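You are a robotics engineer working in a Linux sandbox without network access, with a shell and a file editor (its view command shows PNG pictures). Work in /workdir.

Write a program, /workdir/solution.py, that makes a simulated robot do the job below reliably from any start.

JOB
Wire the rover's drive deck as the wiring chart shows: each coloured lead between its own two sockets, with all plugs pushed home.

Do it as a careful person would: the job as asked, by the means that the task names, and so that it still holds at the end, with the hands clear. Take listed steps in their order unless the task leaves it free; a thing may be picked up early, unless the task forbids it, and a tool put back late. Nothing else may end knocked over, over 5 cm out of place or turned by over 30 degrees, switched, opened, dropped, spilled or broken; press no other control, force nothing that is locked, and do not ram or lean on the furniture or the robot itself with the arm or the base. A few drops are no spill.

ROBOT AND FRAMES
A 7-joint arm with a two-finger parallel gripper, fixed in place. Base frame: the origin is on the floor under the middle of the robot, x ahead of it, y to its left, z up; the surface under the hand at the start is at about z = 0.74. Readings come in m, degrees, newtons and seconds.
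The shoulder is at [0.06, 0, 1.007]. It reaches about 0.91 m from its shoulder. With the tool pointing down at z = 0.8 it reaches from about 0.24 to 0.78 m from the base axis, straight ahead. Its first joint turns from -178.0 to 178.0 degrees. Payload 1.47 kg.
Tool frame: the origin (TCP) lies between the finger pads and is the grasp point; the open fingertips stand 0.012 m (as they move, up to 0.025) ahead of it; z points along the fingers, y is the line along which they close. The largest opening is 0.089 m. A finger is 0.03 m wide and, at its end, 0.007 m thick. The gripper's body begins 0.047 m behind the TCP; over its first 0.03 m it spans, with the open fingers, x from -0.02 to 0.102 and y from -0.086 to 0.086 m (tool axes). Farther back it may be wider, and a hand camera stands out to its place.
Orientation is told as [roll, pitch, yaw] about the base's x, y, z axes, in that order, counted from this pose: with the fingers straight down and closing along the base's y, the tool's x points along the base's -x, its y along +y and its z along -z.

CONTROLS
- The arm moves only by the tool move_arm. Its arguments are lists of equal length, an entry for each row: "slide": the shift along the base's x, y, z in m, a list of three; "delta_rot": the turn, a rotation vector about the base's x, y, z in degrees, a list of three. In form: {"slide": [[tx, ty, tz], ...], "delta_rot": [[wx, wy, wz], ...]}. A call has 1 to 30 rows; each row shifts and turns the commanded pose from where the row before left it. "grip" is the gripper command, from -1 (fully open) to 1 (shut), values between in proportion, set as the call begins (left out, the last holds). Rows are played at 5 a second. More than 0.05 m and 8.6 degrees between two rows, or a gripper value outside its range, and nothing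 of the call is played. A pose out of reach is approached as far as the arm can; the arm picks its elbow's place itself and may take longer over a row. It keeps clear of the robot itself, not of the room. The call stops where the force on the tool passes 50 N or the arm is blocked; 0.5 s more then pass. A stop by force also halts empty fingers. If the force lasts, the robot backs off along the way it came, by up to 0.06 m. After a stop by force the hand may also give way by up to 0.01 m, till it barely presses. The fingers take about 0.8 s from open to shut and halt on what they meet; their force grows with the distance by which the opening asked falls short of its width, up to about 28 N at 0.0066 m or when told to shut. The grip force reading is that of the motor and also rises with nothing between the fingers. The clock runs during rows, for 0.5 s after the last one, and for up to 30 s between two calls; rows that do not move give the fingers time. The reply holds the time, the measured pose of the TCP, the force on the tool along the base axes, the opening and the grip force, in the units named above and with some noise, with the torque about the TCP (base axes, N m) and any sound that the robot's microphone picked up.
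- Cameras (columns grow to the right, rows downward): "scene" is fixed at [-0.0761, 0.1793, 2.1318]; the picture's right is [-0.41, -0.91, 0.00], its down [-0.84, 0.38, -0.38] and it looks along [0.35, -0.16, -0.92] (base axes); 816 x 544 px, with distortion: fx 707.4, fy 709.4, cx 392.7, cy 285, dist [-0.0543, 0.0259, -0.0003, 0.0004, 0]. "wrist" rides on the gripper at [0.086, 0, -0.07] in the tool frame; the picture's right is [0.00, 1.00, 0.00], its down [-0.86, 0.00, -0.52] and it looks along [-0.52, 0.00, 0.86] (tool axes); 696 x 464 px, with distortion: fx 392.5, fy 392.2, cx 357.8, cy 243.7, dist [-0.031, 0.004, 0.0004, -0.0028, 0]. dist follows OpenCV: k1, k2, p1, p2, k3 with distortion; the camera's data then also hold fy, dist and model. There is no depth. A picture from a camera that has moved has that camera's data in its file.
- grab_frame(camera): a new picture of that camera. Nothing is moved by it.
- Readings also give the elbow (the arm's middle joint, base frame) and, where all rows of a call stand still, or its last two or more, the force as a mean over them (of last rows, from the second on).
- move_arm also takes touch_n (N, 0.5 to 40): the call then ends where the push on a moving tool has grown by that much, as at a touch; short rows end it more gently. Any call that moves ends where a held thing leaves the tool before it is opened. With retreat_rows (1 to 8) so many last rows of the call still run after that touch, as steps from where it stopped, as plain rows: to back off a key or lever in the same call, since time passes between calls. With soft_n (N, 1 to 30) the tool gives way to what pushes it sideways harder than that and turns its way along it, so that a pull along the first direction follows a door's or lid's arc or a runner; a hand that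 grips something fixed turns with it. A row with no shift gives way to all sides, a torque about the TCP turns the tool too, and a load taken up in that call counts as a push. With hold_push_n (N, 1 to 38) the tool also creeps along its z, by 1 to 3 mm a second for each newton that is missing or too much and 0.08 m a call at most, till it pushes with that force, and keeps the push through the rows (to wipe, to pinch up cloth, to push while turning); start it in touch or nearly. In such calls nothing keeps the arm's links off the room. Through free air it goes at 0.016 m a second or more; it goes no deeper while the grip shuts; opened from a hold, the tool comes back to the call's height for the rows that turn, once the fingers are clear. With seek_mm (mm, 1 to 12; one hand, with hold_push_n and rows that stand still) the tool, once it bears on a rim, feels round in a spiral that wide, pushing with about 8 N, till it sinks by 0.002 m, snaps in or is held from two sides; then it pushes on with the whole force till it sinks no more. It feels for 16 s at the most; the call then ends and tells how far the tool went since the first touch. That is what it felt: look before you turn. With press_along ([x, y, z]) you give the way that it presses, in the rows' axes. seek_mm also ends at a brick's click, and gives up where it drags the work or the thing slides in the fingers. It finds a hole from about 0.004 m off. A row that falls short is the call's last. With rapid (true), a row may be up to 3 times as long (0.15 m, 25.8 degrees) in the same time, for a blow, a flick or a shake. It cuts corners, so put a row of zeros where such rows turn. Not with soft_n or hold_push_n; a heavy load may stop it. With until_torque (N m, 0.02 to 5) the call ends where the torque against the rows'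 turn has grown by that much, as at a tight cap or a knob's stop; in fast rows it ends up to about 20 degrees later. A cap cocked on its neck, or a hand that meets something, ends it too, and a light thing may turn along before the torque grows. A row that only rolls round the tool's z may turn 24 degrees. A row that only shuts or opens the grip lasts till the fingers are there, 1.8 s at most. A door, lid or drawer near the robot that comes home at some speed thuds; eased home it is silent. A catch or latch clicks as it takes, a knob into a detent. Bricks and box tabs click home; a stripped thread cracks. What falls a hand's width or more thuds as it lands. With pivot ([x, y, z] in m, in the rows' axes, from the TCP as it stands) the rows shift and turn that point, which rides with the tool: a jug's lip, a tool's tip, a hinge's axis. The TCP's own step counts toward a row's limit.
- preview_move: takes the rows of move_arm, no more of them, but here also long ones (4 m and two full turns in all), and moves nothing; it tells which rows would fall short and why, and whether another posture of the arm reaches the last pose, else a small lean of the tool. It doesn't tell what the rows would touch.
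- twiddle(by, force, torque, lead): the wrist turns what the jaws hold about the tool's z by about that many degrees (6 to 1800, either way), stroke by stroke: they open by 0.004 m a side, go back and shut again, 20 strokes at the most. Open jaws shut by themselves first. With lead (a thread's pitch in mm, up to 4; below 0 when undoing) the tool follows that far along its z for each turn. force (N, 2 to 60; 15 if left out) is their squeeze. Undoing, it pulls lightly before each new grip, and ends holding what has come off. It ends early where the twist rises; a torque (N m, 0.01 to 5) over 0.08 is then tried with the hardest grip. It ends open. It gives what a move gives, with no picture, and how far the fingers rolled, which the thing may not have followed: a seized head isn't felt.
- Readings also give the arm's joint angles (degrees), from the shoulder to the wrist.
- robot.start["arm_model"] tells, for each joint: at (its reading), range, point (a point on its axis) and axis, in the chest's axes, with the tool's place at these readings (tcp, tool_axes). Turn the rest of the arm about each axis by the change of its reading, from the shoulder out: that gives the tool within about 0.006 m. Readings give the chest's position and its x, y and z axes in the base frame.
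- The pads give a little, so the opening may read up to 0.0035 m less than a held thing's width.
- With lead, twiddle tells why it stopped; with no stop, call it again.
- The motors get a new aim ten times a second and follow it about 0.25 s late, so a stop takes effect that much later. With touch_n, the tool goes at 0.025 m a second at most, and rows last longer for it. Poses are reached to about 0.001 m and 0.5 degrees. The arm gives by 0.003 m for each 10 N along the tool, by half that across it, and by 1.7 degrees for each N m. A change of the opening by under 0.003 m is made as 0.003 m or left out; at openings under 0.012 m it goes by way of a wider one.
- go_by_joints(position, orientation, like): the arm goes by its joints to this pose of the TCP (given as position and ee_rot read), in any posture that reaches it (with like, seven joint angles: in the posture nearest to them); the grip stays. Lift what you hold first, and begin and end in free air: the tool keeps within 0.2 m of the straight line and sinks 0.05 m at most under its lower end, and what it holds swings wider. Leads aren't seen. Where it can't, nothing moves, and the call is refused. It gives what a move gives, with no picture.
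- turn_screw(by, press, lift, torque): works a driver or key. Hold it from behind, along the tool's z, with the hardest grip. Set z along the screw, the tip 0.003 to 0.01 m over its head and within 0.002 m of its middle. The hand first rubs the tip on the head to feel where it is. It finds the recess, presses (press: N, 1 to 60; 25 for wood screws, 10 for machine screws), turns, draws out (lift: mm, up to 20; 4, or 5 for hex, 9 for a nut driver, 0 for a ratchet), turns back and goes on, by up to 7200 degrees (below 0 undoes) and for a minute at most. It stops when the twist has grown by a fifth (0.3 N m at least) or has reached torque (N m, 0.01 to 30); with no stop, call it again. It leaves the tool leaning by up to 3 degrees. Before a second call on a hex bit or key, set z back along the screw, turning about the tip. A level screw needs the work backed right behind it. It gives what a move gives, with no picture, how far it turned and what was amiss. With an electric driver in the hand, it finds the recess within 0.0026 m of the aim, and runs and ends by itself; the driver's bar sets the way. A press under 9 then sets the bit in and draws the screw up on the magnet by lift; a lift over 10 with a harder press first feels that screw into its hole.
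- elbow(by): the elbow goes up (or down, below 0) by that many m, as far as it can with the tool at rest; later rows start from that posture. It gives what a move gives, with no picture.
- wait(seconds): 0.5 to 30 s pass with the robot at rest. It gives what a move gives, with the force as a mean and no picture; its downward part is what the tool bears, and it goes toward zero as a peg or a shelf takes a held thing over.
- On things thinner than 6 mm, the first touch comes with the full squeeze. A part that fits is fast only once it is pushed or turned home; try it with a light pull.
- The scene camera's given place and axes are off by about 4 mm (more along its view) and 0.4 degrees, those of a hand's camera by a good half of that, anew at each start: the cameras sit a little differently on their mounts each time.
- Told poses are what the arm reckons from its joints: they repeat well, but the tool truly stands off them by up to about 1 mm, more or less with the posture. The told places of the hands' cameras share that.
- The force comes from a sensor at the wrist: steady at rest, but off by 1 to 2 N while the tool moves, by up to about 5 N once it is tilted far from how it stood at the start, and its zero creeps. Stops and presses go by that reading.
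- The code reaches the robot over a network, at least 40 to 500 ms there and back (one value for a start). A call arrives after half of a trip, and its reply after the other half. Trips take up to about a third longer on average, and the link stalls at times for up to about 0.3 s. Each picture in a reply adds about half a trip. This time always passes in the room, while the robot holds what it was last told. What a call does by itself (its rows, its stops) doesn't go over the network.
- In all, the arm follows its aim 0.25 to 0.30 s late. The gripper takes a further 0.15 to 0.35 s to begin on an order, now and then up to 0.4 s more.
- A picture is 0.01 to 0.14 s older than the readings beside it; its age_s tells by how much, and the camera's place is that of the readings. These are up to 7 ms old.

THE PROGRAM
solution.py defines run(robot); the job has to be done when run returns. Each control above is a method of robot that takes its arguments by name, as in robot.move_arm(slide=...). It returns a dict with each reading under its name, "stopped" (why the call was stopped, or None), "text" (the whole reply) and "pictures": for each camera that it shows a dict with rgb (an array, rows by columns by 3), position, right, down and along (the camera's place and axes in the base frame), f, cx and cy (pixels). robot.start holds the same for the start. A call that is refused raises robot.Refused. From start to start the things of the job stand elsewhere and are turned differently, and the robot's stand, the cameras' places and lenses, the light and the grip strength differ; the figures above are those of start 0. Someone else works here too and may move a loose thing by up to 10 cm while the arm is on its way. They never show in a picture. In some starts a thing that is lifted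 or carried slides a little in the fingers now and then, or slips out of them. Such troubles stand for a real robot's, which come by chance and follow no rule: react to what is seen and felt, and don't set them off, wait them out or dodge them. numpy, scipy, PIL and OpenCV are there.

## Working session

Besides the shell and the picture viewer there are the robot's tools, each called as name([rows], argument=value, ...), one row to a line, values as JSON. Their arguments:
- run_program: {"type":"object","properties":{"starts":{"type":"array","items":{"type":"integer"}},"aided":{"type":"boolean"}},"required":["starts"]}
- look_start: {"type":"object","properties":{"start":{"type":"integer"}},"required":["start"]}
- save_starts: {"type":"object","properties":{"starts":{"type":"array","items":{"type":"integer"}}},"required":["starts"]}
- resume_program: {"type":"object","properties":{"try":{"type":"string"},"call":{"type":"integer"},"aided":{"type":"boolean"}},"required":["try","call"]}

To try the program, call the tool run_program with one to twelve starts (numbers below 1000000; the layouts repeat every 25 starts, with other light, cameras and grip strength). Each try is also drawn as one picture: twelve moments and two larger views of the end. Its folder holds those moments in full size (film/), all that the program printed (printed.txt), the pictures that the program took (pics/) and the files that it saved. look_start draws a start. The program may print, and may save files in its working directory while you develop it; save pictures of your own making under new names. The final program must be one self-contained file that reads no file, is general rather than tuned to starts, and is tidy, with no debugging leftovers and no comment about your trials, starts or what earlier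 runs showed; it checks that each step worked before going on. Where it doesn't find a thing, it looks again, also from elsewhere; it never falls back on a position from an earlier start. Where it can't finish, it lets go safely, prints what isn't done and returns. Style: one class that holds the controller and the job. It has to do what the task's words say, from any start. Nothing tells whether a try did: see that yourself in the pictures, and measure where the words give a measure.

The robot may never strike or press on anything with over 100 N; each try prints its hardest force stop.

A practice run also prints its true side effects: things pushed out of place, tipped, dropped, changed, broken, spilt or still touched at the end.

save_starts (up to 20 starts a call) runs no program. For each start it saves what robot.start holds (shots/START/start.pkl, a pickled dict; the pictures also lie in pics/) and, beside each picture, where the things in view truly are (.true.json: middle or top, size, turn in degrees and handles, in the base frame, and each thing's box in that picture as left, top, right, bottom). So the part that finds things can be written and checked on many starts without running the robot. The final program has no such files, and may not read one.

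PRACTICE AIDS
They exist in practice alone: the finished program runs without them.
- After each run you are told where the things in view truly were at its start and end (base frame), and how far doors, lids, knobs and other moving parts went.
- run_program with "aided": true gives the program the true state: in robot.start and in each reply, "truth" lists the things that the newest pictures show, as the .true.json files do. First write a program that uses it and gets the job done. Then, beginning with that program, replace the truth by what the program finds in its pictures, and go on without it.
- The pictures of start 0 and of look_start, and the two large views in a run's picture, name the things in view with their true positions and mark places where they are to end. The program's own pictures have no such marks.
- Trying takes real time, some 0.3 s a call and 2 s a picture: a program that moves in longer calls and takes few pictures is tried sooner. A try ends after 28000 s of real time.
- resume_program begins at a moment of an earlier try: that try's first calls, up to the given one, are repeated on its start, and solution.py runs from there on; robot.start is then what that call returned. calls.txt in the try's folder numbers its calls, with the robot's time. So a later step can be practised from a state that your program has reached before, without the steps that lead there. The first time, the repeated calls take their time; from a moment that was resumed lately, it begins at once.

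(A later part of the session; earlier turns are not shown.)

```bash
cd /workdir && wc -l src/*.py && cat build.sh && cat src/a_geo.py
```

```text
  243 src/a_geo.py
  242 src/b_see.py
  303 src/c_arm.py
  486 src/d_job.py
  106 src/e_run.py
 1380 total
#!/bin/bash
# build.sh [main file]: with a main file builds the development version, without it the final one
cd /workdir
if [ -n "$1" ]; then cat src/[a-e]_*.py devtail.py $1 > solution.py; else cat src/[a-e]_*.py > solution.py; fi
python3 -m py_compile solution.py && wc -l solution.py
"""Wires the rover's drive deck after the chart that stands behind it.

The hand camera finds the deck, reads the chart and finds each plug. First one plug of each lead is taken off
the table, with the hand leaning back, and trailed to the hub, so that the other is left lying beside the deck;
then those go to their own sockets. A plug's pin is felt into the socket and pushed until it snaps. Where the
hand has no room to bring the pin upright, the plug is swivelled in the socket between the eased fingers.
"""
import contextlib
import itertools
from types import SimpleNamespace

import cv2
import numpy as np
from scipy.optimize import least_squares, linear_sum_assignment, minimize
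from scipy.spatial.transform import Rotation

UP = np.array([0.0, 0.0, 1.0])
STILL = np.zeros(3)

# The deck, about the middle of the hub's top: x towards the chart, y towards the battery.
HUB = {'1': (.020, .0645), '2': (.020, .0175), '3': (.020, -.0295), '4': (.020, -.0765),
       '5': (-.020, .0645), '6': (-.020, .0175), '7': (-.020, -.0295), '8': (-.020, -.0765)}
MOTORS = {'LR': (.088, .0985), 'LM': (.088, -.0115), 'LF': (.088, -.1215),
          'RR': (-.088, .0985), 'RM': (-.088, -.0115), 'RF': (-.088, -.1215)}
OUTER = {'BATTERY': (.010, .1555), 'RADIO': (.010, -.1545), **MOTORS}
SOCKETS = {**HUB, **OUTER}
DECK_HEIGHT = .0325
PLATE, BOLT = (.125, .195, .004), (.110, .180, .008)
# Its blocks: x from and to, y from and to, and the lead colours that a block may be taken for.
BLOCKS = [(-.039, .039, -.099, .099, ('green',)), (-.038, .038, .127, .183, ('orange', 'yellow')),
          (-.038, .038, -.183, -.127, ('blue',))]
BLOCKS += [(x - .016, x + .016, y - .014, y + .068, ()) for x, y in MOTORS.values()]

# The counter that stands beside the table, and the things on it: y up to which they reach, and their height.
COUNTER = ((-.515, .095), (-.58, .3))
# The bearing in which the cord from a socket of the hub leaves room for those beside it.
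FAN = {'1': 76, '2': 68, '3': -68, '4': -82, '5': 104, '6': 110, '7': -118, '8': -92}

# The chart: half its width, its length up the slope, its lean, its stand's depth, and how it draws the deck.
CHART = SimpleNamespace(half=.21, length=.30, lean=30.0, foot=.16, middle=.1675, squeeze=.84)

# The leads: hue from and to, and the usual saturation, with the table taken as neutral.
COLOURS = {'red': (-7, 13, .66), 'orange': (15, 38, .66), 'yellow': (40, 72, .62), 'green': (100, 165, .48),
           'blue': (200, 242, .52), 'purple': (252, 305, .47), 'pink': (315, 352, .40), 'white': None}

# A plug, about the middle of its body and along its pin.
PINS = {colour: (.0275, .0015) if colour == 'pink' else (.024, .0025) for colour in COLOURS}  # its tip, its radius
BODY = np.array([np.multiply(side, np.array([.0095, .0055, .0055]) + .0025 * np.array(way) / np.linalg.norm(way))
                 for side in itertools.product((-1, 1), repeat=3)
                 for way in itertools.product((0, 1), repeat=3) if any(way)])
SLEEVE, STUB = (np.array([(x, r * np.cos(a), r * np.sin(a)) for x, r in ends for a in np.arange(8) * np.pi / 4])
                for ends in (((-.011, .0045), (-.022, .0031)), ((-.020, .0021), (-.029, .0021))))

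BLEED = .6  # pixels by which a colour spreads past its edge

# The hand, in the tool frame.
LENS = np.array([.086, 0.0, -.070])
LENS_TILT = 31.0
FINGERTIP = .0245
HEEL = -.015
SHOULDER = np.array([.06, 0.0, 1.007])
# Balls that take up the fingers, then the rest of the hand and the wrist with a margin: x, y, z, radius.
FINGER_BALLS = np.array([(x, side * y, z, r) for side in (-1, 1) for y, z, r in ((.016, .0205, .004), (.021, 0, .008))
                         for x in (-.015 + r, 0, .015 - r)])
HAND_BALLS = np.array([(x, side * y, z, r) for side in (-1, 1) for x, y, z, r in
                       ((0, .035, -.03, .022), (0, .04, -.06, .026), (.045, .015, -.068, .022),
                        (.086, .012, -.068, .022), (.086, .035, -.068, .022))]
                      + [(0, 0, z, .053) for z in (-.11, -.15, -.19, -.23, -.26)])
WRIST = SimpleNamespace(behind=.247, aside=.076, radius=.065, nearest=.21, farthest=.635, swing=168)
WIDEST, AJAR = .0889, .026
LEVER = (.0285, .010)  # where a plug swivels in eased fingers: behind its tip, and towards the camera
PROUD = .015  # how far the middle of a seated plug's body stands over its socket
HOVER, OVER_LEADS, OVER_ARCHES = .045, .125, .16  # heights over the deck
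SPAN = .22  # how far from its socket a lead's free end comes to lie
SLANT = 4  # the lean with which a pin is set in, since the push tips the hand the other way
STEEPEST = 68  # the largest angle between pin and fingers with which a plug can be set in


def turn(vector):
    """The matrix of a rotation vector in degrees."""
    return Rotation.from_rotvec(vector, degrees=True).as_matrix()


def wrap(angle):
    return (angle + 180) % 360 - 180


def heading(angle):
    return np.array([np.cos(np.radians(angle)), np.sin(np.radians(angle)), 0.0])


def bearing(vector):
    return np.degrees(np.arctan2(vector[1], vector[0]))


def unit(vector):
    return vector / (np.linalg.norm(vector, axis=-1, keepdims=True) + 1e-12)


def ramp(value, low, high):
    return np.clip((value - low) / (high - low), 0, 1)


def tool_axes(yaw, tilt):
    """The tool frame with the camera's side towards yaw and the fingers swung that way by tilt."""
    return turn([0, 0, yaw]) @ turn([0, -tilt, 0]) @ np.diag([1.0, -1.0, -1.0])


def tool_angles(axes):
    """The yaw and tilt of a tool frame."""
    return np.degrees([np.arctan2(axes[0, 1], -axes[1, 1]), np.arctan2(axes[2, 0], -axes[2, 2])])


def in_tool(angle):
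    """The way that lies by an angle from the tool's z towards its x."""
    return np.array([np.sin(np.radians(angle)), 0.0, np.cos(np.radians(angle))])


def grip_for(opening):
    return float(np.clip(1 - 2 * opening / WIDEST, -1, 1))


def raised(pose, height):
    return (pose[0] + height * UP, *pose[1:])


def at_height(pose, z):
    return (np.array([*pose[0][:2], z]), *pose[1:])


def spare_reach(place, yaw, tilt):
    """How far a pose lies within what the arm and its last joint can reach; below zero outside it."""
    way = tool_axes(yaw, tilt)[:, 2]
    back = place - WRIST.behind * way - SHOULDER
    wrist = back - WRIST.aside * unit(back - (back @ way) * way)
    return min(WRIST.farthest - np.linalg.norm(wrist), np.linalg.norm(back[:2]) - WRIST.nearest,
               (WRIST.swing + 1 - abs(wrap(yaw - bearing(place - SHOULDER)))) / 100)


def drawn_in(place, yaw, tilt):
    """A pose shifted to or from the robot as far as it takes to be well within reach."""
    out = heading(bearing(place - SHOULDER))
    shifts = sorted(np.arange(-.3, .15, .01), key=abs)
    return place + out * next((s for s in shifts if spare_reach(place + s * out, yaw, tilt) > .009), 0), yaw, tilt


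def pivot_of(hold):
    """The point, in the tool frame, about which a held plug swivels."""
    return hold.tip - LEVER[0] * in_tool(hold.angle) + LEVER[1] * in_tool(hold.angle + 90)


def travel_for(lean):
    """How far the fingers have to move on to bring a leaning plug upright on its tip."""
    return LEVER[0] * np.sin(np.radians(lean)) + LEVER[1] * (1 - np.cos(np.radians(lean)))


def swivelled(hold, by):
    """A hold (the tip in the tool frame, the pin's angle from the tool's z) after the plug has swivelled."""
    pivot = pivot_of(hold)
    return SimpleNamespace(**{**vars(hold), 'tip': pivot + turn([0, -by, 0]) @ (hold.tip - pivot), 'angle': hold.angle - by})


def box_distance(points, low, high):
    beyond = np.maximum(np.subtract(low, points), np.subtract(points, high))
    return np.linalg.norm(np.maximum(beyond, 0), axis=-1) + np.minimum(beyond.max(-1), 0)


def segment_distance(points, start, end):
    """The level distance of points from a line between two places."""
    offset, line = (points - start)[..., :2], (end - start)[:2]
    return np.linalg.norm(offset - np.clip(offset @ line / (line @ line), 0, 1)[..., None] * line, axis=-1)


def plug_axes(plug):
    """A plug's frame; a plug is x, y, z of its body, the pin's bearing, its dip and its roll."""
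    return Rotation.from_euler('ZYX', plug[3:6].T, degrees=True).as_matrix()


def corners(*spans):
    return np.array(list(itertools.product(*spans)))


def remounted(shot, mount):
    """The shot with its camera shifted (mm) and turned (degrees) in its own axes."""
    return SimpleNamespace(**{**vars(shot), 'place': shot.place + shot.axes @ mount[:3] / 1000,
                              'axes': shot.axes @ turn(mount[3:])})


def project(shot, points):
    """Pixels of points; those far outside the view land far outside the picture."""
    local = (np.asarray(points) - shot.place) @ shot.axes
    depth = np.maximum(local[..., 2], 1e-3)
    x, y = np.clip(local[..., 0] / depth, -1.6, 1.6), np.clip(local[..., 1] / depth, -1.6, 1.6)
    k1, k2, p1, p2, k3 = shot.dist
    r = x * x + y * y
    gain = 1 + r * (k1 + r * (k2 + r * k3))
    lens = shot.lens
    return np.stack([lens[0, 0] * (x * gain + 2 * p1 * x * y + p2 * (r + 2 * x * x)) + lens[0, 2],
                     lens[1, 1] * (y * gain + 2 * p2 * x * y + p1 * (r + 2 * y * y)) + lens[1, 2]], -1)


def rays(shot, pixels):
    pixels = np.asarray(pixels, float)
    flat = cv2.undistortPoints(pixels.reshape(-1, 1, 2), shot.lens, shot.dist).reshape(pixels.shape)
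    return unit(np.concatenate([flat, np.ones(flat.shape[:-1] + (1,))], -1) @ shot.axes.T)


def on_level(shot, pixels, z):
    way = rays(shot, pixels)
    return shot.place + way * ((z - shot.place[2]) / np.minimum(way[..., 2], -1e-3))[..., None]


def sample(shot, image, points, outside=0):
    """The values of an image of this shot at a two-dimensional array of points in the room."""
    at = project(shot, points).astype(np.float32)
    return cv2.remap(image, at[..., 0], at[..., 1], cv2.INTER_LINEAR, borderValue=(outside,) * 3)


def level_grid(centre, half_x, half_y, step):
    x, y = np.meshgrid(np.arange(-half_x, half_x + step / 2, step), np.arange(-half_y, half_y + step / 2, step),
                       indexing='ij')
    return np.stack([x, y, 0 * x], -1) + centre


def ring_centre(shot, guess, reach):
    """The middle of the most round pattern within reach of a guessed socket, and how marked it is."""
    step, rim = .0004, .0095
    grid = level_grid(guess, reach + rim, reach + rim, step)
    if sample(shot, shot.clear, grid).min() < .99:
        return None, 0.0
    patch = np.sqrt(sample(shot, shot.rgb, grid))
    n = int(round(rim / step))
    radius = np.hypot(*np.mgrid[-n:n + 1, -n:n + 1])
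    means = []
    for r in np.arange(4, n, 1.5):
        band = np.maximum(0, 1 - np.abs(radius - r) / 1.5).astype(np.float32)
        means.append(cv2.filter2D(patch, -1, band / band.sum())[n:-n, n:-n])
    score = (np.diff(means, axis=0) ** 2).sum((0, 3))
    i, j = np.unravel_index(score.argmax(), score.shape)
    if not (0 < i < score.shape[0] - 1 and 0 < j < score.shape[1] - 1):
        return None, 0.0
    shift = [(a - c) / (2 * (a - 2 * b + c)) for a, b, c in (score[i - 1:i + 2, j], score[i, j - 1:j + 2])]
    return grid[i + n, j + n] + step * np.array(shift + [0]), float(score[i, j])
```

```bash
cd /workdir && cat src/e_run.py && cat t_plan.py
```

```text
    # The job

    def survey(self):
        """Finds the deck, reads the chart, and notes where the leads lie and in which order they can be taken."""
        self.find_deck()
        self.read_chart()
        self.gauge_deck()
        shots = {side: self.overview(side) for side in (-1, 1)}
        for colour in COLOURS:
            self.expected[colour] = max(shots, key=lambda side: self.plugs_in(shots[side], colour)[1])
        self.order = self.untangled([pair for side, shot in shots.items() for pair in crossings(
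            shot, level_grid(self.deck + (.06, side * .335, .004 - DECK_HEIGHT), .26, .14, .001))])

    def inwards(self):
        """The leads from the ends of the hub inwards, so that no cord comes to lie over an empty socket of the hub."""
        return sorted(self.plan, key=lambda colour: (abs(HUB[self.plan[colour][0]][1]) < .05,
                                                     -abs(OUTER[self.plan[colour][1]][1])))

    def untangled(self, crossed):
        """The order that takes a lead before those that it lies on, and else keeps neighbours in the hub in turn."""
        weights = dict.fromkeys(crossed, 10)
        for pair in itertools.combinations(self.inwards(), 2):
            first, second = (np.array(HUB[self.plan[colour][0]]) for colour in pair)
            weights.setdefault(pair, (.04 / np.linalg.norm(first - second)) ** 4 * (1 if abs(first[1]) > .05 else .1))
        return min(itertools.permutations(self.inwards()),
                   key=lambda order: sum(weights.get(pair, 0) for pair in itertools.combinations(order[::-1], 2)))

    def open_ends(self, colour):
        return [name for name in self.plan[colour] if name not in self.seated]

    def next_lead(self):
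        """The lead whose turn it is, or None; the hub's ends come first, and a lead that keeps failing waits."""
        due = ([colour for colour in self.order if len(self.open_ends(colour)) == 2]
               + [colour for colour in reversed(self.inwards()) if len(self.open_ends(colour)) == 1])
        rounds = {colour: len(self.troubles[colour]) // 7 for colour in due}
        return min((colour for colour in due if rounds[colour] < 3), key=rounds.get, default=None)

    def wire_end(self, colour):
        """Plugs in one more end of a lead; if its free end can't be had, the other comes out and is set in afresh."""
        if self.held and (self.held.colour != colour or self.held.tries >= 2):
            self.put_back()
        if not self.held:
            self.misses[colour] += 1
            if self.misses[colour] % 4 == 0 and self.anchor(colour):
                self.unplug(self.anchor(colour))
            else:
                self.take(colour)
            if self.held.angle > STEEPEST:
                self.put_back()
                self.take(colour)
            self.misses[colour] = 0
        self.held.tries += 1
        name, anchor = self.open_ends(colour)[0], self.anchor(colour)
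        if anchor:
            self.bring_second(name, anchor)
        else:
            self.bring_first(name)
        self.plug_in(name)

    def check_seats(self):
        """Looks at the deck from three sides, and forgets the plugs whose sockets show empty."""
        for yaw in (-70, 0, 70):
            self.unwind(drawn_in(*self.viewpoint(self.deck, .4, yaw, 25)))
            shot = self.look()
            for name in list(self.seated):
                if socket_empty(shot, self.socket(name), self.seated[name]):
                    self.troubles[self.seated.pop(name)].append('it came out again')
        self.pops = self.heard['pop']

    def wire(self):
        """Plugs in end after end, trying again in other ways where something goes wrong."""
        while colour := self.next_lead():
            try:
                if self.held or self.heard['pop'] <= self.pops:
                    self.wire_end(colour)
                if self.heard['pop'] > self.pops or not self.next_lead():
                    self.check_seats()
            except (Trouble, self.robot.Refused) as trouble:
                self.troubles[colour].append(trouble)

    def withdraw(self):
        """Leaves the hand empty and clear of everything."""
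        try:
            if self.held:
                self.put_back()
            self.rise()
        except (Trouble, self.robot.Refused):
            with contextlib.suppress(Trouble, self.robot.Refused):
                self.let_go()

    def run(self):
        try:
            self.survey()
        except (Trouble, self.robot.Refused) as trouble:
            print(f'Nothing is wired: {trouble}.')
            return
        self.wire()
        self.withdraw()
        for colour in self.plan:
            for name in self.open_ends(colour):
                print(f'The {colour} lead is not in socket {name}: {self.troubles[colour][-1]}.')


def run(robot):
    Wiring(robot).run()
from dev3 import *
from t_first import firsts
PLAN={'red': ('1', 'BATTERY'), 'orange': ('6', 'RR'), 'yellow': ('2', 'LM'), 'green': ('5', 'LR'), 'blue': ('3', 'RF'), 'purple': ('7', 'RM'), 'pink': ('8', 'RADIO'), 'white': ('4', 'LF')}
for st in sys.argv[1:]:
    o=firsts(int(st))
    w,s,q=load(o[1]); w.plan={c:PLAN[c] for c in COLOURS}; w.views={1:s,-1:load(o[-1])[1]}
    t=time.time(); cr=[p for side,shot in w.views.items() for p in crossings(shot, level_grid(w.deck + (.06, side * .335, .004 - DECK_HEIGHT), .26, .14, .001))]
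    w.order=w.untangled(cr)
    print(st,w.deck[:2],cr,w.order,f'{time.time()-t:.1f}s')
    def hold(c,a=30): return SimpleNamespace(colour=c,tip=np.array([-.0065,0,.0255])+PINS[c][0]*in_tool(a),angle=a,tries=0)
    print('  purple grasps',[[g.angle for g in w.grasps('purple',p)][:2] for p in w.plugs_in(w.views[-1],'purple')[0]])
    out=[]
    for c in w.order:
        w.held=hold(c); n=PLAN[c][0]; way=w.lay_ways(n)[0]
        w.axes=tool_axes(way+180,30); w.tcp=w.socket(n)+.15*UP; w.state['joint angles'][6]=wrap(bearing(w.tcp-SHOULDER)-way-180)
        e=w.entries(n,way); w.leave_at(w.socket(n)+SPAN*heading(way))
        out.append(f'{n}:{way:.0f}'+''.join(f'({wrap(y+180-way):.0f}/{t_+30:.0f})' for y,t_ in e[:1])); w.seated[n]=c
    print('  ',*out)
```

```bash
cd /workdir && cat src/d_job.py
```

```text
    def overview(self, side):
        """Looks over the table on the left (1) or right (-1) of the deck."""
        self.unwind(drawn_in(*self.viewpoint(self.deck + (.04, side * .33, -.03), .52, side * 90, 18, above=13)))
        self.views[side] = self.look()
        return self.views[side]

    def side_of(self, point):
        return 1 if point[1] > self.deck[1] else -1

    def anchor(self, colour):
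        """The socket in which a lead has one end, or None."""
        return next((name for name, own in self.seated.items() if own == colour), None)

    def free_ends(self, but):
        """Where the other leads that have one end plugged in were left with their other end."""
        return {colour: end for colour, end in self.laid.items() if colour != but and len(self.open_ends(colour)) == 1}

    def plugs_in(self, shot, colour, anywhere=False):
        """The loose plugs of a lead that a picture shows, the likeliest first, and how likely they are together."""
        anchor = self.anchor(colour)
        centre, reach = (self.socket(anchor), .29) if anchor else (on_level(shot, (shot.lens[0, 2], 180), self.table), .34)
        fits = [locate_plug([shot], colour, lump, self.table) for lump in lumps(shot, colour, centre, reach, self.table)
                if bare(shot, level_grid(lump, .04, .04, .004)) > .55 or (anchor or anywhere) and self.room(lump[None])[0] < .03]
        fits = [(plug, mark / 2 if self.misses_at(plug) and not anchor else mark)
                for plug, mark in fits if mark > (.3 if anchor or anywhere else .5)]
        fits.sort(key=lambda fit: -fit[1])
        pairs = [pair for pair in itertools.combinations(fits, 2) if not anchor and one_lead(shot, colour, pair[0][0], pair[1][0])]
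        fits = pairs[0] if pairs else fits[:1]
        return [plug for plug, _ in fits], sum(mark for _, mark in fits)

    def find_plugs(self, colour):
        """The loose plugs of a lead, and the picture that shows them."""
        first, anchor = self.expected.get(colour, 1), self.anchor(colour)
        finds = []
        for side in (first, -first):
            shot = self.overview(side)
            finds.append((*self.plugs_in(shot, colour), shot))
            if finds[-1][1] > (.5 if anchor else 1.1):
                break
        for yaw in (first * 50, -first * 50, first * 130, -first * 130):
            if max(find[1] for find in finds) < .5:
                self.unwind(drawn_in(*self.viewpoint(self.deck + .12 * heading(yaw), .4, yaw, 25, above=10)))
                shot = self.look()
                finds.append((*self.plugs_in(shot, colour, anywhere=True), shot))
        plugs, _, shot = max(finds, key=lambda find: find[1])
        if not plugs:
            raise Trouble('no loose plug was found')
        self.expected[colour] = self.side_of(plugs[0])
        return plugs, shot

    # Taking a plug

    def grasp(self, colour, plug, angle):
        """How to take a plug by the back half of its body, with its pin at an angle to the fingers."""
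        pin, anchor, ahead = plug_axes(plug)[:, 0], self.anchor(colour), bearing(plug[:3] - SHOULDER)
        yaw = bearing(plug[:3] - self.socket(anchor)) if anchor and pin[2] < -.8 else bearing(pin)
        yaw = yaw if abs(pin @ heading(yaw + 90)) < .2 else bearing(pin)
        yaw = ahead + np.clip(wrap(yaw - ahead), 2 - WRIST.swing, WRIST.swing - 2)
        tilt = np.degrees(np.arctan2(pin @ heading(yaw), -pin[2])) - angle
        axes = tool_axes(yaw, tilt)
        sine, _, cosine = in_tool(angle)
        for below in np.arange(.007, .001, -.0005):
            along = min(below / cosine, -HEEL)
            middle = np.array([HEEL + along, 0, FINGERTIP - (below - along * cosine) / sine]) + .001 * in_tool(angle)
            place = plug[:3] - axes @ middle
            ends = place + corners((HEEL, -HEEL), (-.016, .016), (FINGERTIP,)) @ axes.T
            if min(ends[:, 2].min() - self.table, self.room(ends).min()) > .0008:
                break
        width = np.ptp(plug_solids(plug)[0] @ axes[:, 1])
        back = -axes @ in_tool(-38 if self.beside_plate(plug[:3]) > .015 else -np.clip(tilt, 0, 38))
        return SimpleNamespace(pose=(place, yaw, tilt), angle=angle, plug=plug, width=width, back=back,
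                               before=(place + .07 * back, yaw, tilt))

    def misses_at(self, plug):
        return sum(np.linalg.norm(plug[:3] - place) < .02 for place in self.missed)

    def grasps(self, colour, plug):
        """The grasps that there is room for; first those that leave least to swivel, or steeper ones after a miss."""
        least = (0, 50, 62)[self.misses_at(plug) % 3]
        angles = sorted((30, 34, 24, 18, 44, 50, 56, 62, STEEPEST), key=lambda angle: angle < least) + [78, 89]
        return (grasp for grasp in (self.grasp(colour, plug, angle) for angle in angles)
                if -32 < grasp.pose[2] < 61 and min(self.clearance(*grasp.pose), spare_reach(*grasp.pose)) > 0)

    def best_grasp(self, colour, plug):
        """The first grasp that the hand can get to, with the way to just before it, or None."""
        place, yaw, tilt = self.pose
        for grasp in self.grasps(colour, plug):
            grasp.off = max(np.linalg.norm(grasp.before[0] - place) / .17, abs(wrap(grasp.pose[1] - yaw)) / 35,
                            abs(grasp.pose[2] - tilt) / 40)
            direct = grasp.off < (1 if self.beside_plate(plug[:3]) > .015 else .3) and self.passable([grasp.before, grasp.pose])
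            grasp.way = [grasp.before] if direct else self.route(grasp.before, grasp.pose)
            if grasp.way:
                return grasp
        return None

    def crowding(self, shot, colour, plug):
        """How much of the room that the fingers need beside a plug is taken by other leads."""
        places = corners(np.arange(-.022, .013, .002), (-.019, -.016, -.013, -.01, .01, .013, .016, .019), (-.005,))
        points = (plug[:3] + places @ turn([0, 0, plug[3]]).T)[None]
        return np.max([sample(shot, likeness(shot, other), points) for other in COLOURS if other != colour], axis=0).mean()

    def relocate(self, shots, colour, plug):
        """A plug as the last pictures show it, even if it has moved, and whether both pictures agree on it."""
        best = fit_plug(shots, colour, plug, self.table)
        near = sorted(lumps(shots[-1], colour, plug, .13, self.table), key=lambda lump: np.linalg.norm(lump - plug[:3]))
        if best[1] < .8 and near:
            best = max(best, locate_plug(shots, colour, near[0], self.table), key=lambda fit: fit[1])
        if best[1] > .4:
            return best[0], True
        best = max([best] + [locate_plug(shots[-1:], colour, lump, self.table) for lump in near[:3]], key=lambda fit: fit[1])
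        if best[1] < .35:
            raise Trouble('the plug is not where it was')
        return best[0], False

    def look_aside(self, colour, plug):
        """A near picture of a plug from beside the way that the hand will come, or None."""
        place, yaw, tilt = next(self.grasps(colour, plug), self.grasp(colour, plug, 60)).pose
        sides = [(place + .14 * UP + side * .12 * heading(yaw + 90), yaw, np.clip(tilt, 25, 42)) for side in (-1, 1)]
        for side in sorted(sides, key=lambda side: abs(np.linalg.norm((side[0] - self.deck)[:2]) - .38)):
            goals = self.route(side if self.beside_plate(side[0]) > .01 else at_height(side, self.deck[2] + .18))
            if goals:
                self.fly(*goals, grip=grip_for(AJAR))
                return self.look()
        return None

    def comb(self, colour, grasp, shots):
        """If another lead's free end would be shut in between the fingers, pushes it aside; tells whether it did."""
        place, yaw, tilt = grasp.pose
        gap = corners(np.arange(-.016, .017, .002), np.arange(-.013, .014, .001), np.arange(-.01, .025, .002))
        gap, taken = gap @ tool_axes(yaw, tilt).T, np.zeros(len(gap), bool)
        for other, end in self.free_ends(colour).items():
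            seen = [sample(shot, likeness(shot, other) * (1 - shot.mimics[other]), place + gap[None])[0] for shot in shots]
            taken |= (np.min(seen, axis=0) > .5) & (self.side_of(end) == self.side_of(place))
        if taken.sum() < 60:
            return False
        aside = heading(yaw + 90) * np.sign(gap[taken].mean(0) @ heading(yaw + 90))
        start = at_height((grasp.plug[:3] + .04 * heading(yaw) - .008 * aside, yaw, 8), self.table + FINGERTIP + .004)
        for stroke in (.048, .036):
            if self.passable([raised(start, .045), start, (start[0] + stroke * aside, yaw, 8)]):
                self.spread(0)
                self.fly(raised(start, .045), raised(start, .025))
                self.move(start, touch_n=4)
                self.move((self.tcp + stroke * aside, yaw, 8), touch_n=8)
                self.move(raised(self.pose, .06))
                return True
        return False

    def close_in(self, colour, plug, shot):
        """Looks at a plug from aside and from over it, and returns its grasp with the hand just before it."""
        for attempt in range(4):
            aside = self.look_aside(colour, plug)
            if aside:
                plug, shot = self.relocate([shot, aside], colour, plug)[0], aside
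            shots = [shot]
            for _ in range(3):
                grasp = self.best_grasp(colour, plug)
                if grasp is None:
                    raise Trouble('the plug is out of reach')
                if len(shots) > 1 and grasp.off < .3:
                    if attempt < 2 and self.anchor(colour) and self.comb(colour, grasp, shots):
                        break
                    return grasp
                self.fly(*grasp.way, grip=grip_for(max(AJAR, grasp.width + .009)))
                shots = [shot, self.look()]
                plug, agreed = self.relocate(shots, colour, plug)
                if not agreed:
                    break
            shot = shots[-1]
        raise Trouble('the plug does not keep still')

    def pick_up(self, colour, grasp):
        """Closes the fingers on a plug and lifts it; if they can't get at it, they rake aside what is in their way."""
        place, yaw, tilt = grasp.pose
        self.fly(grasp.before, (place + .03 * grasp.back, yaw, tilt), grip=grip_for(max(AJAR, grasp.width + .009)))
        if self.move((place + .012 * grasp.back, yaw, tilt), grasp.pose, step=.025, touch_n=8) < .003:
            self.spread(0)
        if not .0135 < self.state['opening'] < (.0178 if grasp.width < .0175 else .0235):
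            self.press(6, [STILL] * 10, grip=grip_for(WIDEST if self.beside_plate(grasp.plug[:3]) > 0 else AJAR + .006))
            self.move(raised(self.pose, .025), grasp.before)
            self.spread(AJAR)
            raise Trouble('the fingers did not close on the plug')
        middle = (grasp.plug[:3] - self.tcp) @ self.axes * (1, 0, 1)
        self.held = SimpleNamespace(colour=colour, tip=middle + PINS[colour][0] * in_tool(grasp.angle), angle=grasp.angle, tries=0)
        self.fly(raised(grasp.pose, .04))

    def take(self, colour):
        """Finds the loose plugs of a lead and takes the handier one."""
        plugs, shot = self.find_plugs(colour)

        def cost(plug):
            grasp = self.best_grasp(colour, plug)
            return (200 * self.crowding(shot, colour, plug) + 40 * self.misses_at(plug)
                    + (grasp.angle + 2000 * grasp.width if grasp else 300))

        plug = min(plugs, key=cost) if len(plugs) > 1 else plugs[0]
        try:
            self.pick_up(colour, self.close_in(colour, plug, shot))
        except Trouble:
            self.missed.append(plug[:3])
            raise

    # Carrying it

    def carrying(self, point, yaw, tilt, hold=None):
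        """The pose that has the tip of the held plug at a point."""
        return point - tool_axes(yaw, tilt) @ (hold or self.held).tip, yaw, tilt

    def pushing(self, name, yaw, tilt):
        """The hand's poses with the held plug at a socket's mouth, and with it home and the hand given way."""
        mouth, upright = self.socket(name), swivelled(self.held, self.held.angle + tilt - SLANT)
        seat = mouth - (PINS[self.held.colour][0] - PROUD) * UP
        return [self.carrying(mouth, yaw, tilt), self.carrying(seat, yaw, tilt - SLANT, upright)]

    def entries(self, name, cord):
        """The hand's yaws and tilts for a socket, best first, with the cord to leave it towards a bearing."""
        mouth, options = self.socket(name), []
        now, trailing = self.path([self.pose])[0][1], not self.anchor(self.held.colour)
        for yaw in bearing(mouth - SHOULDER) + np.arange(-150, 151, 15):
            hand, twist = mouth + np.outer((.04, .08, .11, .14), heading(yaw)), abs(wrap(yaw + 180 - cord))
            cost = ((twist / 22) ** 2 + 25 * trailing * ramp(twist, 50, 80) + abs(yaw - now) / 40
                    + sum(8 * ramp(segment_distance(hand, *ends), .07, .02).sum() for ends in self.arches())
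                    + sum(15 * ramp(abs(wrap(yaw - old.yaw)), 50, 10) for old in self.tried[name]))
            for lean in (SLANT, 14, 19, 24, 29, 34, 40, 46):
                tilt = lean - self.held.angle
                poses = self.pushing(name, yaw, tilt)
                if tilt > -36 and min(min(self.clearance(*pose), spare_reach(*pose)) for pose in poses) > 0:
                    cramped = 12 * ramp(spare_reach(*poses[1]), .06, 0)
                    options.append((cost + cramped + lean + 4 * (lean > SLANT), yaw, tilt))
                    break
        return [option[1:] for option in sorted(options)]

    def lay_ways(self, name):
        """The bearings from a socket in which its lead's other end may be left on the table, best first."""
        mouth, colour = self.socket(name), self.held.colour
        middle = FAN.get(name, np.copysign(90, SOCKETS[name][1]))

        def cost(angle):
            way = heading(angle)
            end = (mouth + SPAN * way) * (1, 1, 0) + self.table * UP
            line = mouth + np.arange(.03, .19, .01)[:, None] * way + .035 * UP
            grasp = self.grasp(colour, np.array([*end[:2], self.table + .016, angle, 30, 0]), 30)
            return (20 * (1 - bare(self.views[self.side_of(end)], level_grid(end, .03, .03, .005), colour))
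                    + 1000 * max(0, .032 - self.beside_plate(end)) + 1000 * max(0, .042 - self.room(end[None] + .02 * UP)[0])
                    + 1000 * max(0, .01 - min(self.clearance(*grasp.pose) + .009, spare_reach(*grasp.pose)))
                    + sum(30 * ramp(np.linalg.norm((end - other)[:2]), .08, .02) for other in self.free_ends(colour).values())
                    + sum(2 * ramp(segment_distance(line, *ends), .03, .01).sum() for ends in self.arches())
                    + sum(8 * ramp(abs(wrap(angle - old.way)), 15, 3) for old in self.tried[name])
                    + abs(angle - self.skew - middle) / 2)

        return sorted(self.skew + np.sign(middle) * np.arange(52, 129, 4), key=cost)

    def hoisted(self, goal):
        """The poses that lift the whole lead clear of the deck and the other leads, and take it over a pose."""
        place, yaw, tilt = self.pose
        height = self.table + .40
        return [drawn_in(*at_height((place - .04 * heading(yaw) * (tilt > 10), yaw, np.clip(tilt, -10, 10)), height)),
                drawn_in(*at_height((*goal[:2], 0), height))]

    def leave_at(self, place):
        """Notes where the held lead's free end is to be looked for."""
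        self.laid[self.held.colour], self.expected[self.held.colour] = place, self.side_of(place)

    def trail(self, name, way, yaw, tilt):
        """The poses that trail the held lead to a socket from a bearing, or None if the arm can't take them."""
        mouth, out = self.socket(name), heading(way)
        for start, lean in ((SPAN, 75), (.16, 70), (.16, 55)):
            lay = way + 180, lean - self.held.angle
            goals = [self.carrying(mouth + start * out + .17 * UP, *lay),
                     self.carrying(mouth + .03 * out + OVER_LEADS * UP, *lay),
                     self.carrying(mouth + .09 * UP, *lay), self.carrying(mouth + HOVER * UP, yaw, tilt)]
            if spare_reach(*goals[0]) > 0 and self.passable(self.hoisted(goals[0]) + goals + self.pushing(name, yaw, tilt)):
                return self.hoisted(goals[0]) + goals
        return None

    def bring_first(self, name):
        """Lifts the whole lead and trails it to a socket, so that its other end is left lying on the table."""
        for ways, yaws in ((2, 2), (10, 4)):
            for way in self.lay_ways(name)[:ways]:
                for yaw, tilt in self.entries(name, way)[:yaws]:
                    goals = self.trail(name, way, yaw, tilt)
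                    if goals:
                        self.tried[name].append(SimpleNamespace(yaw=yaw, way=way))
                        self.leave_at(self.socket(name) + SPAN * heading(way))
                        return self.fly(*goals)
            self.unwind(self.hoisted(self.pose)[0])
        raise Trouble('the socket is out of reach')

    def slackened(self, anchor, swerve=0):
        """The pose that has the held plug over the other leads and near enough to its plugged-in end."""
        _, yaw, tilt = self.pose
        out = (self.tip - self.socket(anchor)) * (1, 1, 0)
        return drawn_in(*self.carrying(self.socket(anchor) + min(.16, np.linalg.norm(out)) * unit(out) + OVER_LEADS * UP,
                                       yaw + swerve, min(tilt, 10)))

    def bring_second(self, name, anchor):
        """Carries a plug whose other end is plugged in to its socket, keeping the cord slack."""
        mouth = self.socket(name)
        cord = bearing(self.socket(anchor) - mouth)
        for (yaw, tilt), swerve in itertools.product(self.entries(name, cord)[:14], (0, 40, -40)):
            goals = [self.slackened(anchor, swerve), self.carrying(mouth + OVER_LEADS * UP, yaw, tilt),
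                     self.carrying(mouth + HOVER * UP, yaw, tilt)]
            if self.passable(goals + self.pushing(name, yaw, tilt)):
                self.tried[name].append(SimpleNamespace(yaw=yaw, way=cord))
                return self.fly(*goals)
        raise Trouble('the socket is out of reach')

    def put_back(self):
        """Lays the held plug down on the table beside the deck, so that it can be taken afresh."""
        anchor, tilt = self.anchor(self.held.colour), min(50, 75 - self.held.angle)
        if anchor:
            spots = [(self.socket(anchor) + (SPAN + .015) * heading(way), way) for way in self.lay_ways(anchor)]
        else:
            spots = [(self.deck + (.13, side * y, 0), 0) for y in (.42, .37, .32, .27) for side in (1, -1)]
            spots.sort(key=lambda spot: -bare(self.views[self.side_of(spot[0])],
                                              level_grid(spot[0] - (.13, 0, DECK_HEIGHT), .16, .03, .005)))
        for spot, yaw in spots:
            down = self.carrying(np.array([*spot[:2], self.table + .003]), yaw, tilt)
            over = drawn_in(down[0] - (.08 if anchor else .18) * heading(yaw) + .17 * UP, yaw, min(tilt, 20))
            goals = ([self.slackened(anchor)] if anchor else self.hoisted(over)) + [over, raised(down, .03)]
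            if self.clearance(*raised(down, .004)) > 0 and self.passable(goals):
                self.leave_at(spot)
                self.fly(*goals)
                self.move(down, touch_n=5)
                break
        self.let_go()

    def let_go(self):
        self.held = None
        self.spread(max(AJAR, self.state['opening'] + .006))
        self.move(raised(self.pose, .035), step=.02)
        self.rise()

    # Setting it in

    def sight_socket(self, name):
        """A socket's mouth, moved onto the line of sight in which its ring shows."""
        shot, mouth = self.look(), self.socket(name)
        ring, _ = ring_centre(shot, mouth, .004)
        if ring is None:
            return mouth
        sight = unit(ring - shot.place)
        seen = shot.place + sight * ((mouth - shot.place) @ sight)
        return seen if np.linalg.norm(seen - mouth) < .0025 else mouth

    def press(self, force, slides, turns=None, **options):
        return self.play(slides, turns, hold_push_n=force, press_along=[0, 0, -1], **options)

    def ease(self):
        """Eases the fingers on the pressed-down plug; one that was held by its edges may roll flat and is taken anew."""
        for _ in range(2):
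            tip = self.tip
            if self.press(13, [STILL] * 5, grip=grip_for(self.state['opening'] - .003)):
                return
            self.spread(0)
            self.held.tip = (tip - self.tcp) @ self.axes * (1, 0, 1)
            self.press(13, [STILL] * 4)

    def swivel(self, lean, yaw, mouth):
        """With the pin's tip in the mouth, eases the fingers and moves them on till the plug stands upright."""
        ahead = heading(yaw)
        self.press(13, [STILL] * 2 + [.001 * ahead] * 5)
        if self.tip[2] > mouth[2] - .001:
            self.press(13, [STILL] * 3, seek_mm=6)
        self.ease()
        pivot = pivot_of(self.held)
        goal = (self.tcp + self.axes @ pivot) @ ahead + travel_for(lean)
        for _ in range(3):
            left = goal - (self.tcp + self.axes @ pivot) @ ahead
            if left < .0012:
                break
            left += max(-.003, (7 + self.force @ ahead) / 2000)
            count = int(left / .002) + 1
            self.press(13, [ahead * left / count] * count + [STILL] * 2)
        left = goal - (self.tcp + self.axes @ pivot) @ ahead
        self.held = swivelled(self.held, lean - np.degrees(left / LEVER[0]))
        self.press(10, [STILL] * 5, grip=grip_for(0), soft_n=1)

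    def rock_home(self, yaw, clicks):
        """Pushes hard with the plug leaning a little to one side and the other, until it snaps."""
        for lean in (2, SLANT, 10, -5):
            change = lean - self.held.angle - self.pose[2]
            if abs(change) > 4.5:
                count = int(abs(change) / 2.5) + 1
                self.press(14, [STILL] * count, [-heading(yaw + 90) * change / count] * count,
                           pivot=(self.tip - self.tcp).tolist())
            if self.clicks <= clicks:
                self.press(35, [STILL] * 7, soft_n=1)
            if self.clicks > clicks:
                return

    def stir(self, mouth, yaw):
        """Draws the pin out and takes it round the mouth, to shove away a cord that lies under the plug."""
        self.press(2, [STILL] * 4, soft_n=1)
        self.fly(raised(self.pose, mouth[2] + .004 - self.tip[2]), step=.005)
        ring = [mouth + .002 * UP + min(.012, .004 + angle / 12000) * heading(yaw + angle) for angle in range(0, 451, 45)]
        self.move(*(self.carrying(point, yaw, SLANT - self.held.angle) for point in ring), touch_n=10)

    def wrench(self):
        readings = []
        for _ in range(3):
            self.note(self.robot.wait(seconds=.5))
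            readings.append([*self.force, *self.state['moment']])
        return np.mean(readings, axis=0)

    def feel_tip(self, level):
        """With the pin's tip pressed on a block's top, tells from the force and the moment how the plug sits in the fingers."""
        pressed, axes, depth = self.wrench(), self.axes, level - self.tcp[2]
        self.move(raised(self.pose, .018))
        fx, fy, fz, mx, my, _ = pressed - self.wrench()
        tip = np.array([(depth * fx - my) / max(fz, 1), (mx + depth * fy) / max(fz, 1), depth]) @ axes
        if fz < 12 or np.linalg.norm(tip - self.held.tip) > .025 or abs(tip[1]) > .006:
            raise Trouble('something other than the pin bears on the deck')
        old, new = self.held.tip - pivot_of(self.held), tip - pivot_of(self.held)
        self.held.angle += np.degrees(np.arctan2(new[0], new[2]) - np.arctan2(old[0], old[2]))
        self.held.tip = tip * (1, .5, 1)

    def set_in(self, mouth, yaw, planned):
        """One go at feeling the held plug into a socket and pushing it home; tells whether it snapped."""
        lean = self.held.angle + planned if self.held.angle + planned > SLANT + 5 else SLANT
        short = (.002 - .0025 * np.sin(np.radians(lean))) * (lean > SLANT)
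        landing = self.carrying(mouth + .003 * UP - short * heading(yaw), yaw, lean - self.held.angle)
        self.fly(raised(landing, .015))
        if self.move(landing, touch_n=6) > .012:
            raise Trouble('something is in the way of the plug')
        clicks, inside = self.clicks, False
        if lean > SLANT:
            self.swivel(lean, yaw, mouth)
            inside = self.tip[2] < mouth[2] - .0035
        if self.clicks <= clicks and not inside:
            self.press(28, [STILL] * 3, seek_mm=6, soft_n=1)
            inside = 'sank' in str(self.state['stopped'])
        if self.clicks <= clicks and not inside:
            self.press(24, [STILL] * 6)
            inside = self.tip[2] < mouth[2] - .0055
        if self.clicks <= clicks and np.linalg.norm((self.tip - mouth)[:2]) > .012:
            raise Trouble('the pin slid away from the socket')
        if self.clicks <= clicks and inside:
            self.rock_home(yaw, clicks)
        if self.clicks > clicks:
            return True
        if inside:
            self.stir(mouth, yaw)
        else:
            self.feel_tip(mouth[2])
        return False

    def plug_in(self, name):
        """From just over a socket, sets the held plug in and lets go of it."""
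        _, yaw, planned = self.pose
        mouth = self.sight_socket(name)
        try:
            if not any(self.set_in(mouth, yaw, planned) for _ in range(2)):
                raise Trouble('the plug did not go home')
        except Trouble:
            self.move(raised(self.pose, HOVER), step=.015)
            self.disentangle()
            raise
        self.press(2, [STILL] * 4, soft_n=1)
        self.seated[name], self.seats[name] = self.held.colour, self.pose[1] + 45 * (self.state['opening'] > .019)
        self.let_go()

    def unplug(self, name):
        """Takes a plug out of its socket again."""
        colour, middle = self.seated[name], np.array([-.004, 0, FINGERTIP - .004])
        seat = self.socket(name) - (PINS[colour][0] - PROUD) * UP
        for twist, angle in itertools.product((0, 180, 90, -90), (12, 0, 24)):
            hold = SimpleNamespace(colour=colour, tip=middle + PINS[colour][0] * in_tool(angle), angle=angle, tries=0)
            pose = self.carrying(seat, self.seats[name] + twist, -angle, hold)
            goals = self.clearance(*pose, name) > 0 and self.route(raised(pose, OVER_LEADS), pose, skip=name)
            if goals:
                break
        else:
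            raise Trouble('the plugged-in end is out of reach')
        self.fly(*goals, raised(pose, .04), grip=grip_for(AJAR + .004))
        if self.move(pose, touch_n=12) < .004:
            self.spread(0)
        if not .0135 < self.state['opening'] < .0235:
            self.seats[name] += 90
            self.let_go()
            raise Trouble('the fingers did not close on the plugged-in end')
        self.held, self.pops = hold, self.pops + 1
        del self.seated[name]
        self.move(raised(pose, .012), step=.002)
        self.fly(raised(pose, HOVER))
        self.disentangle()
```

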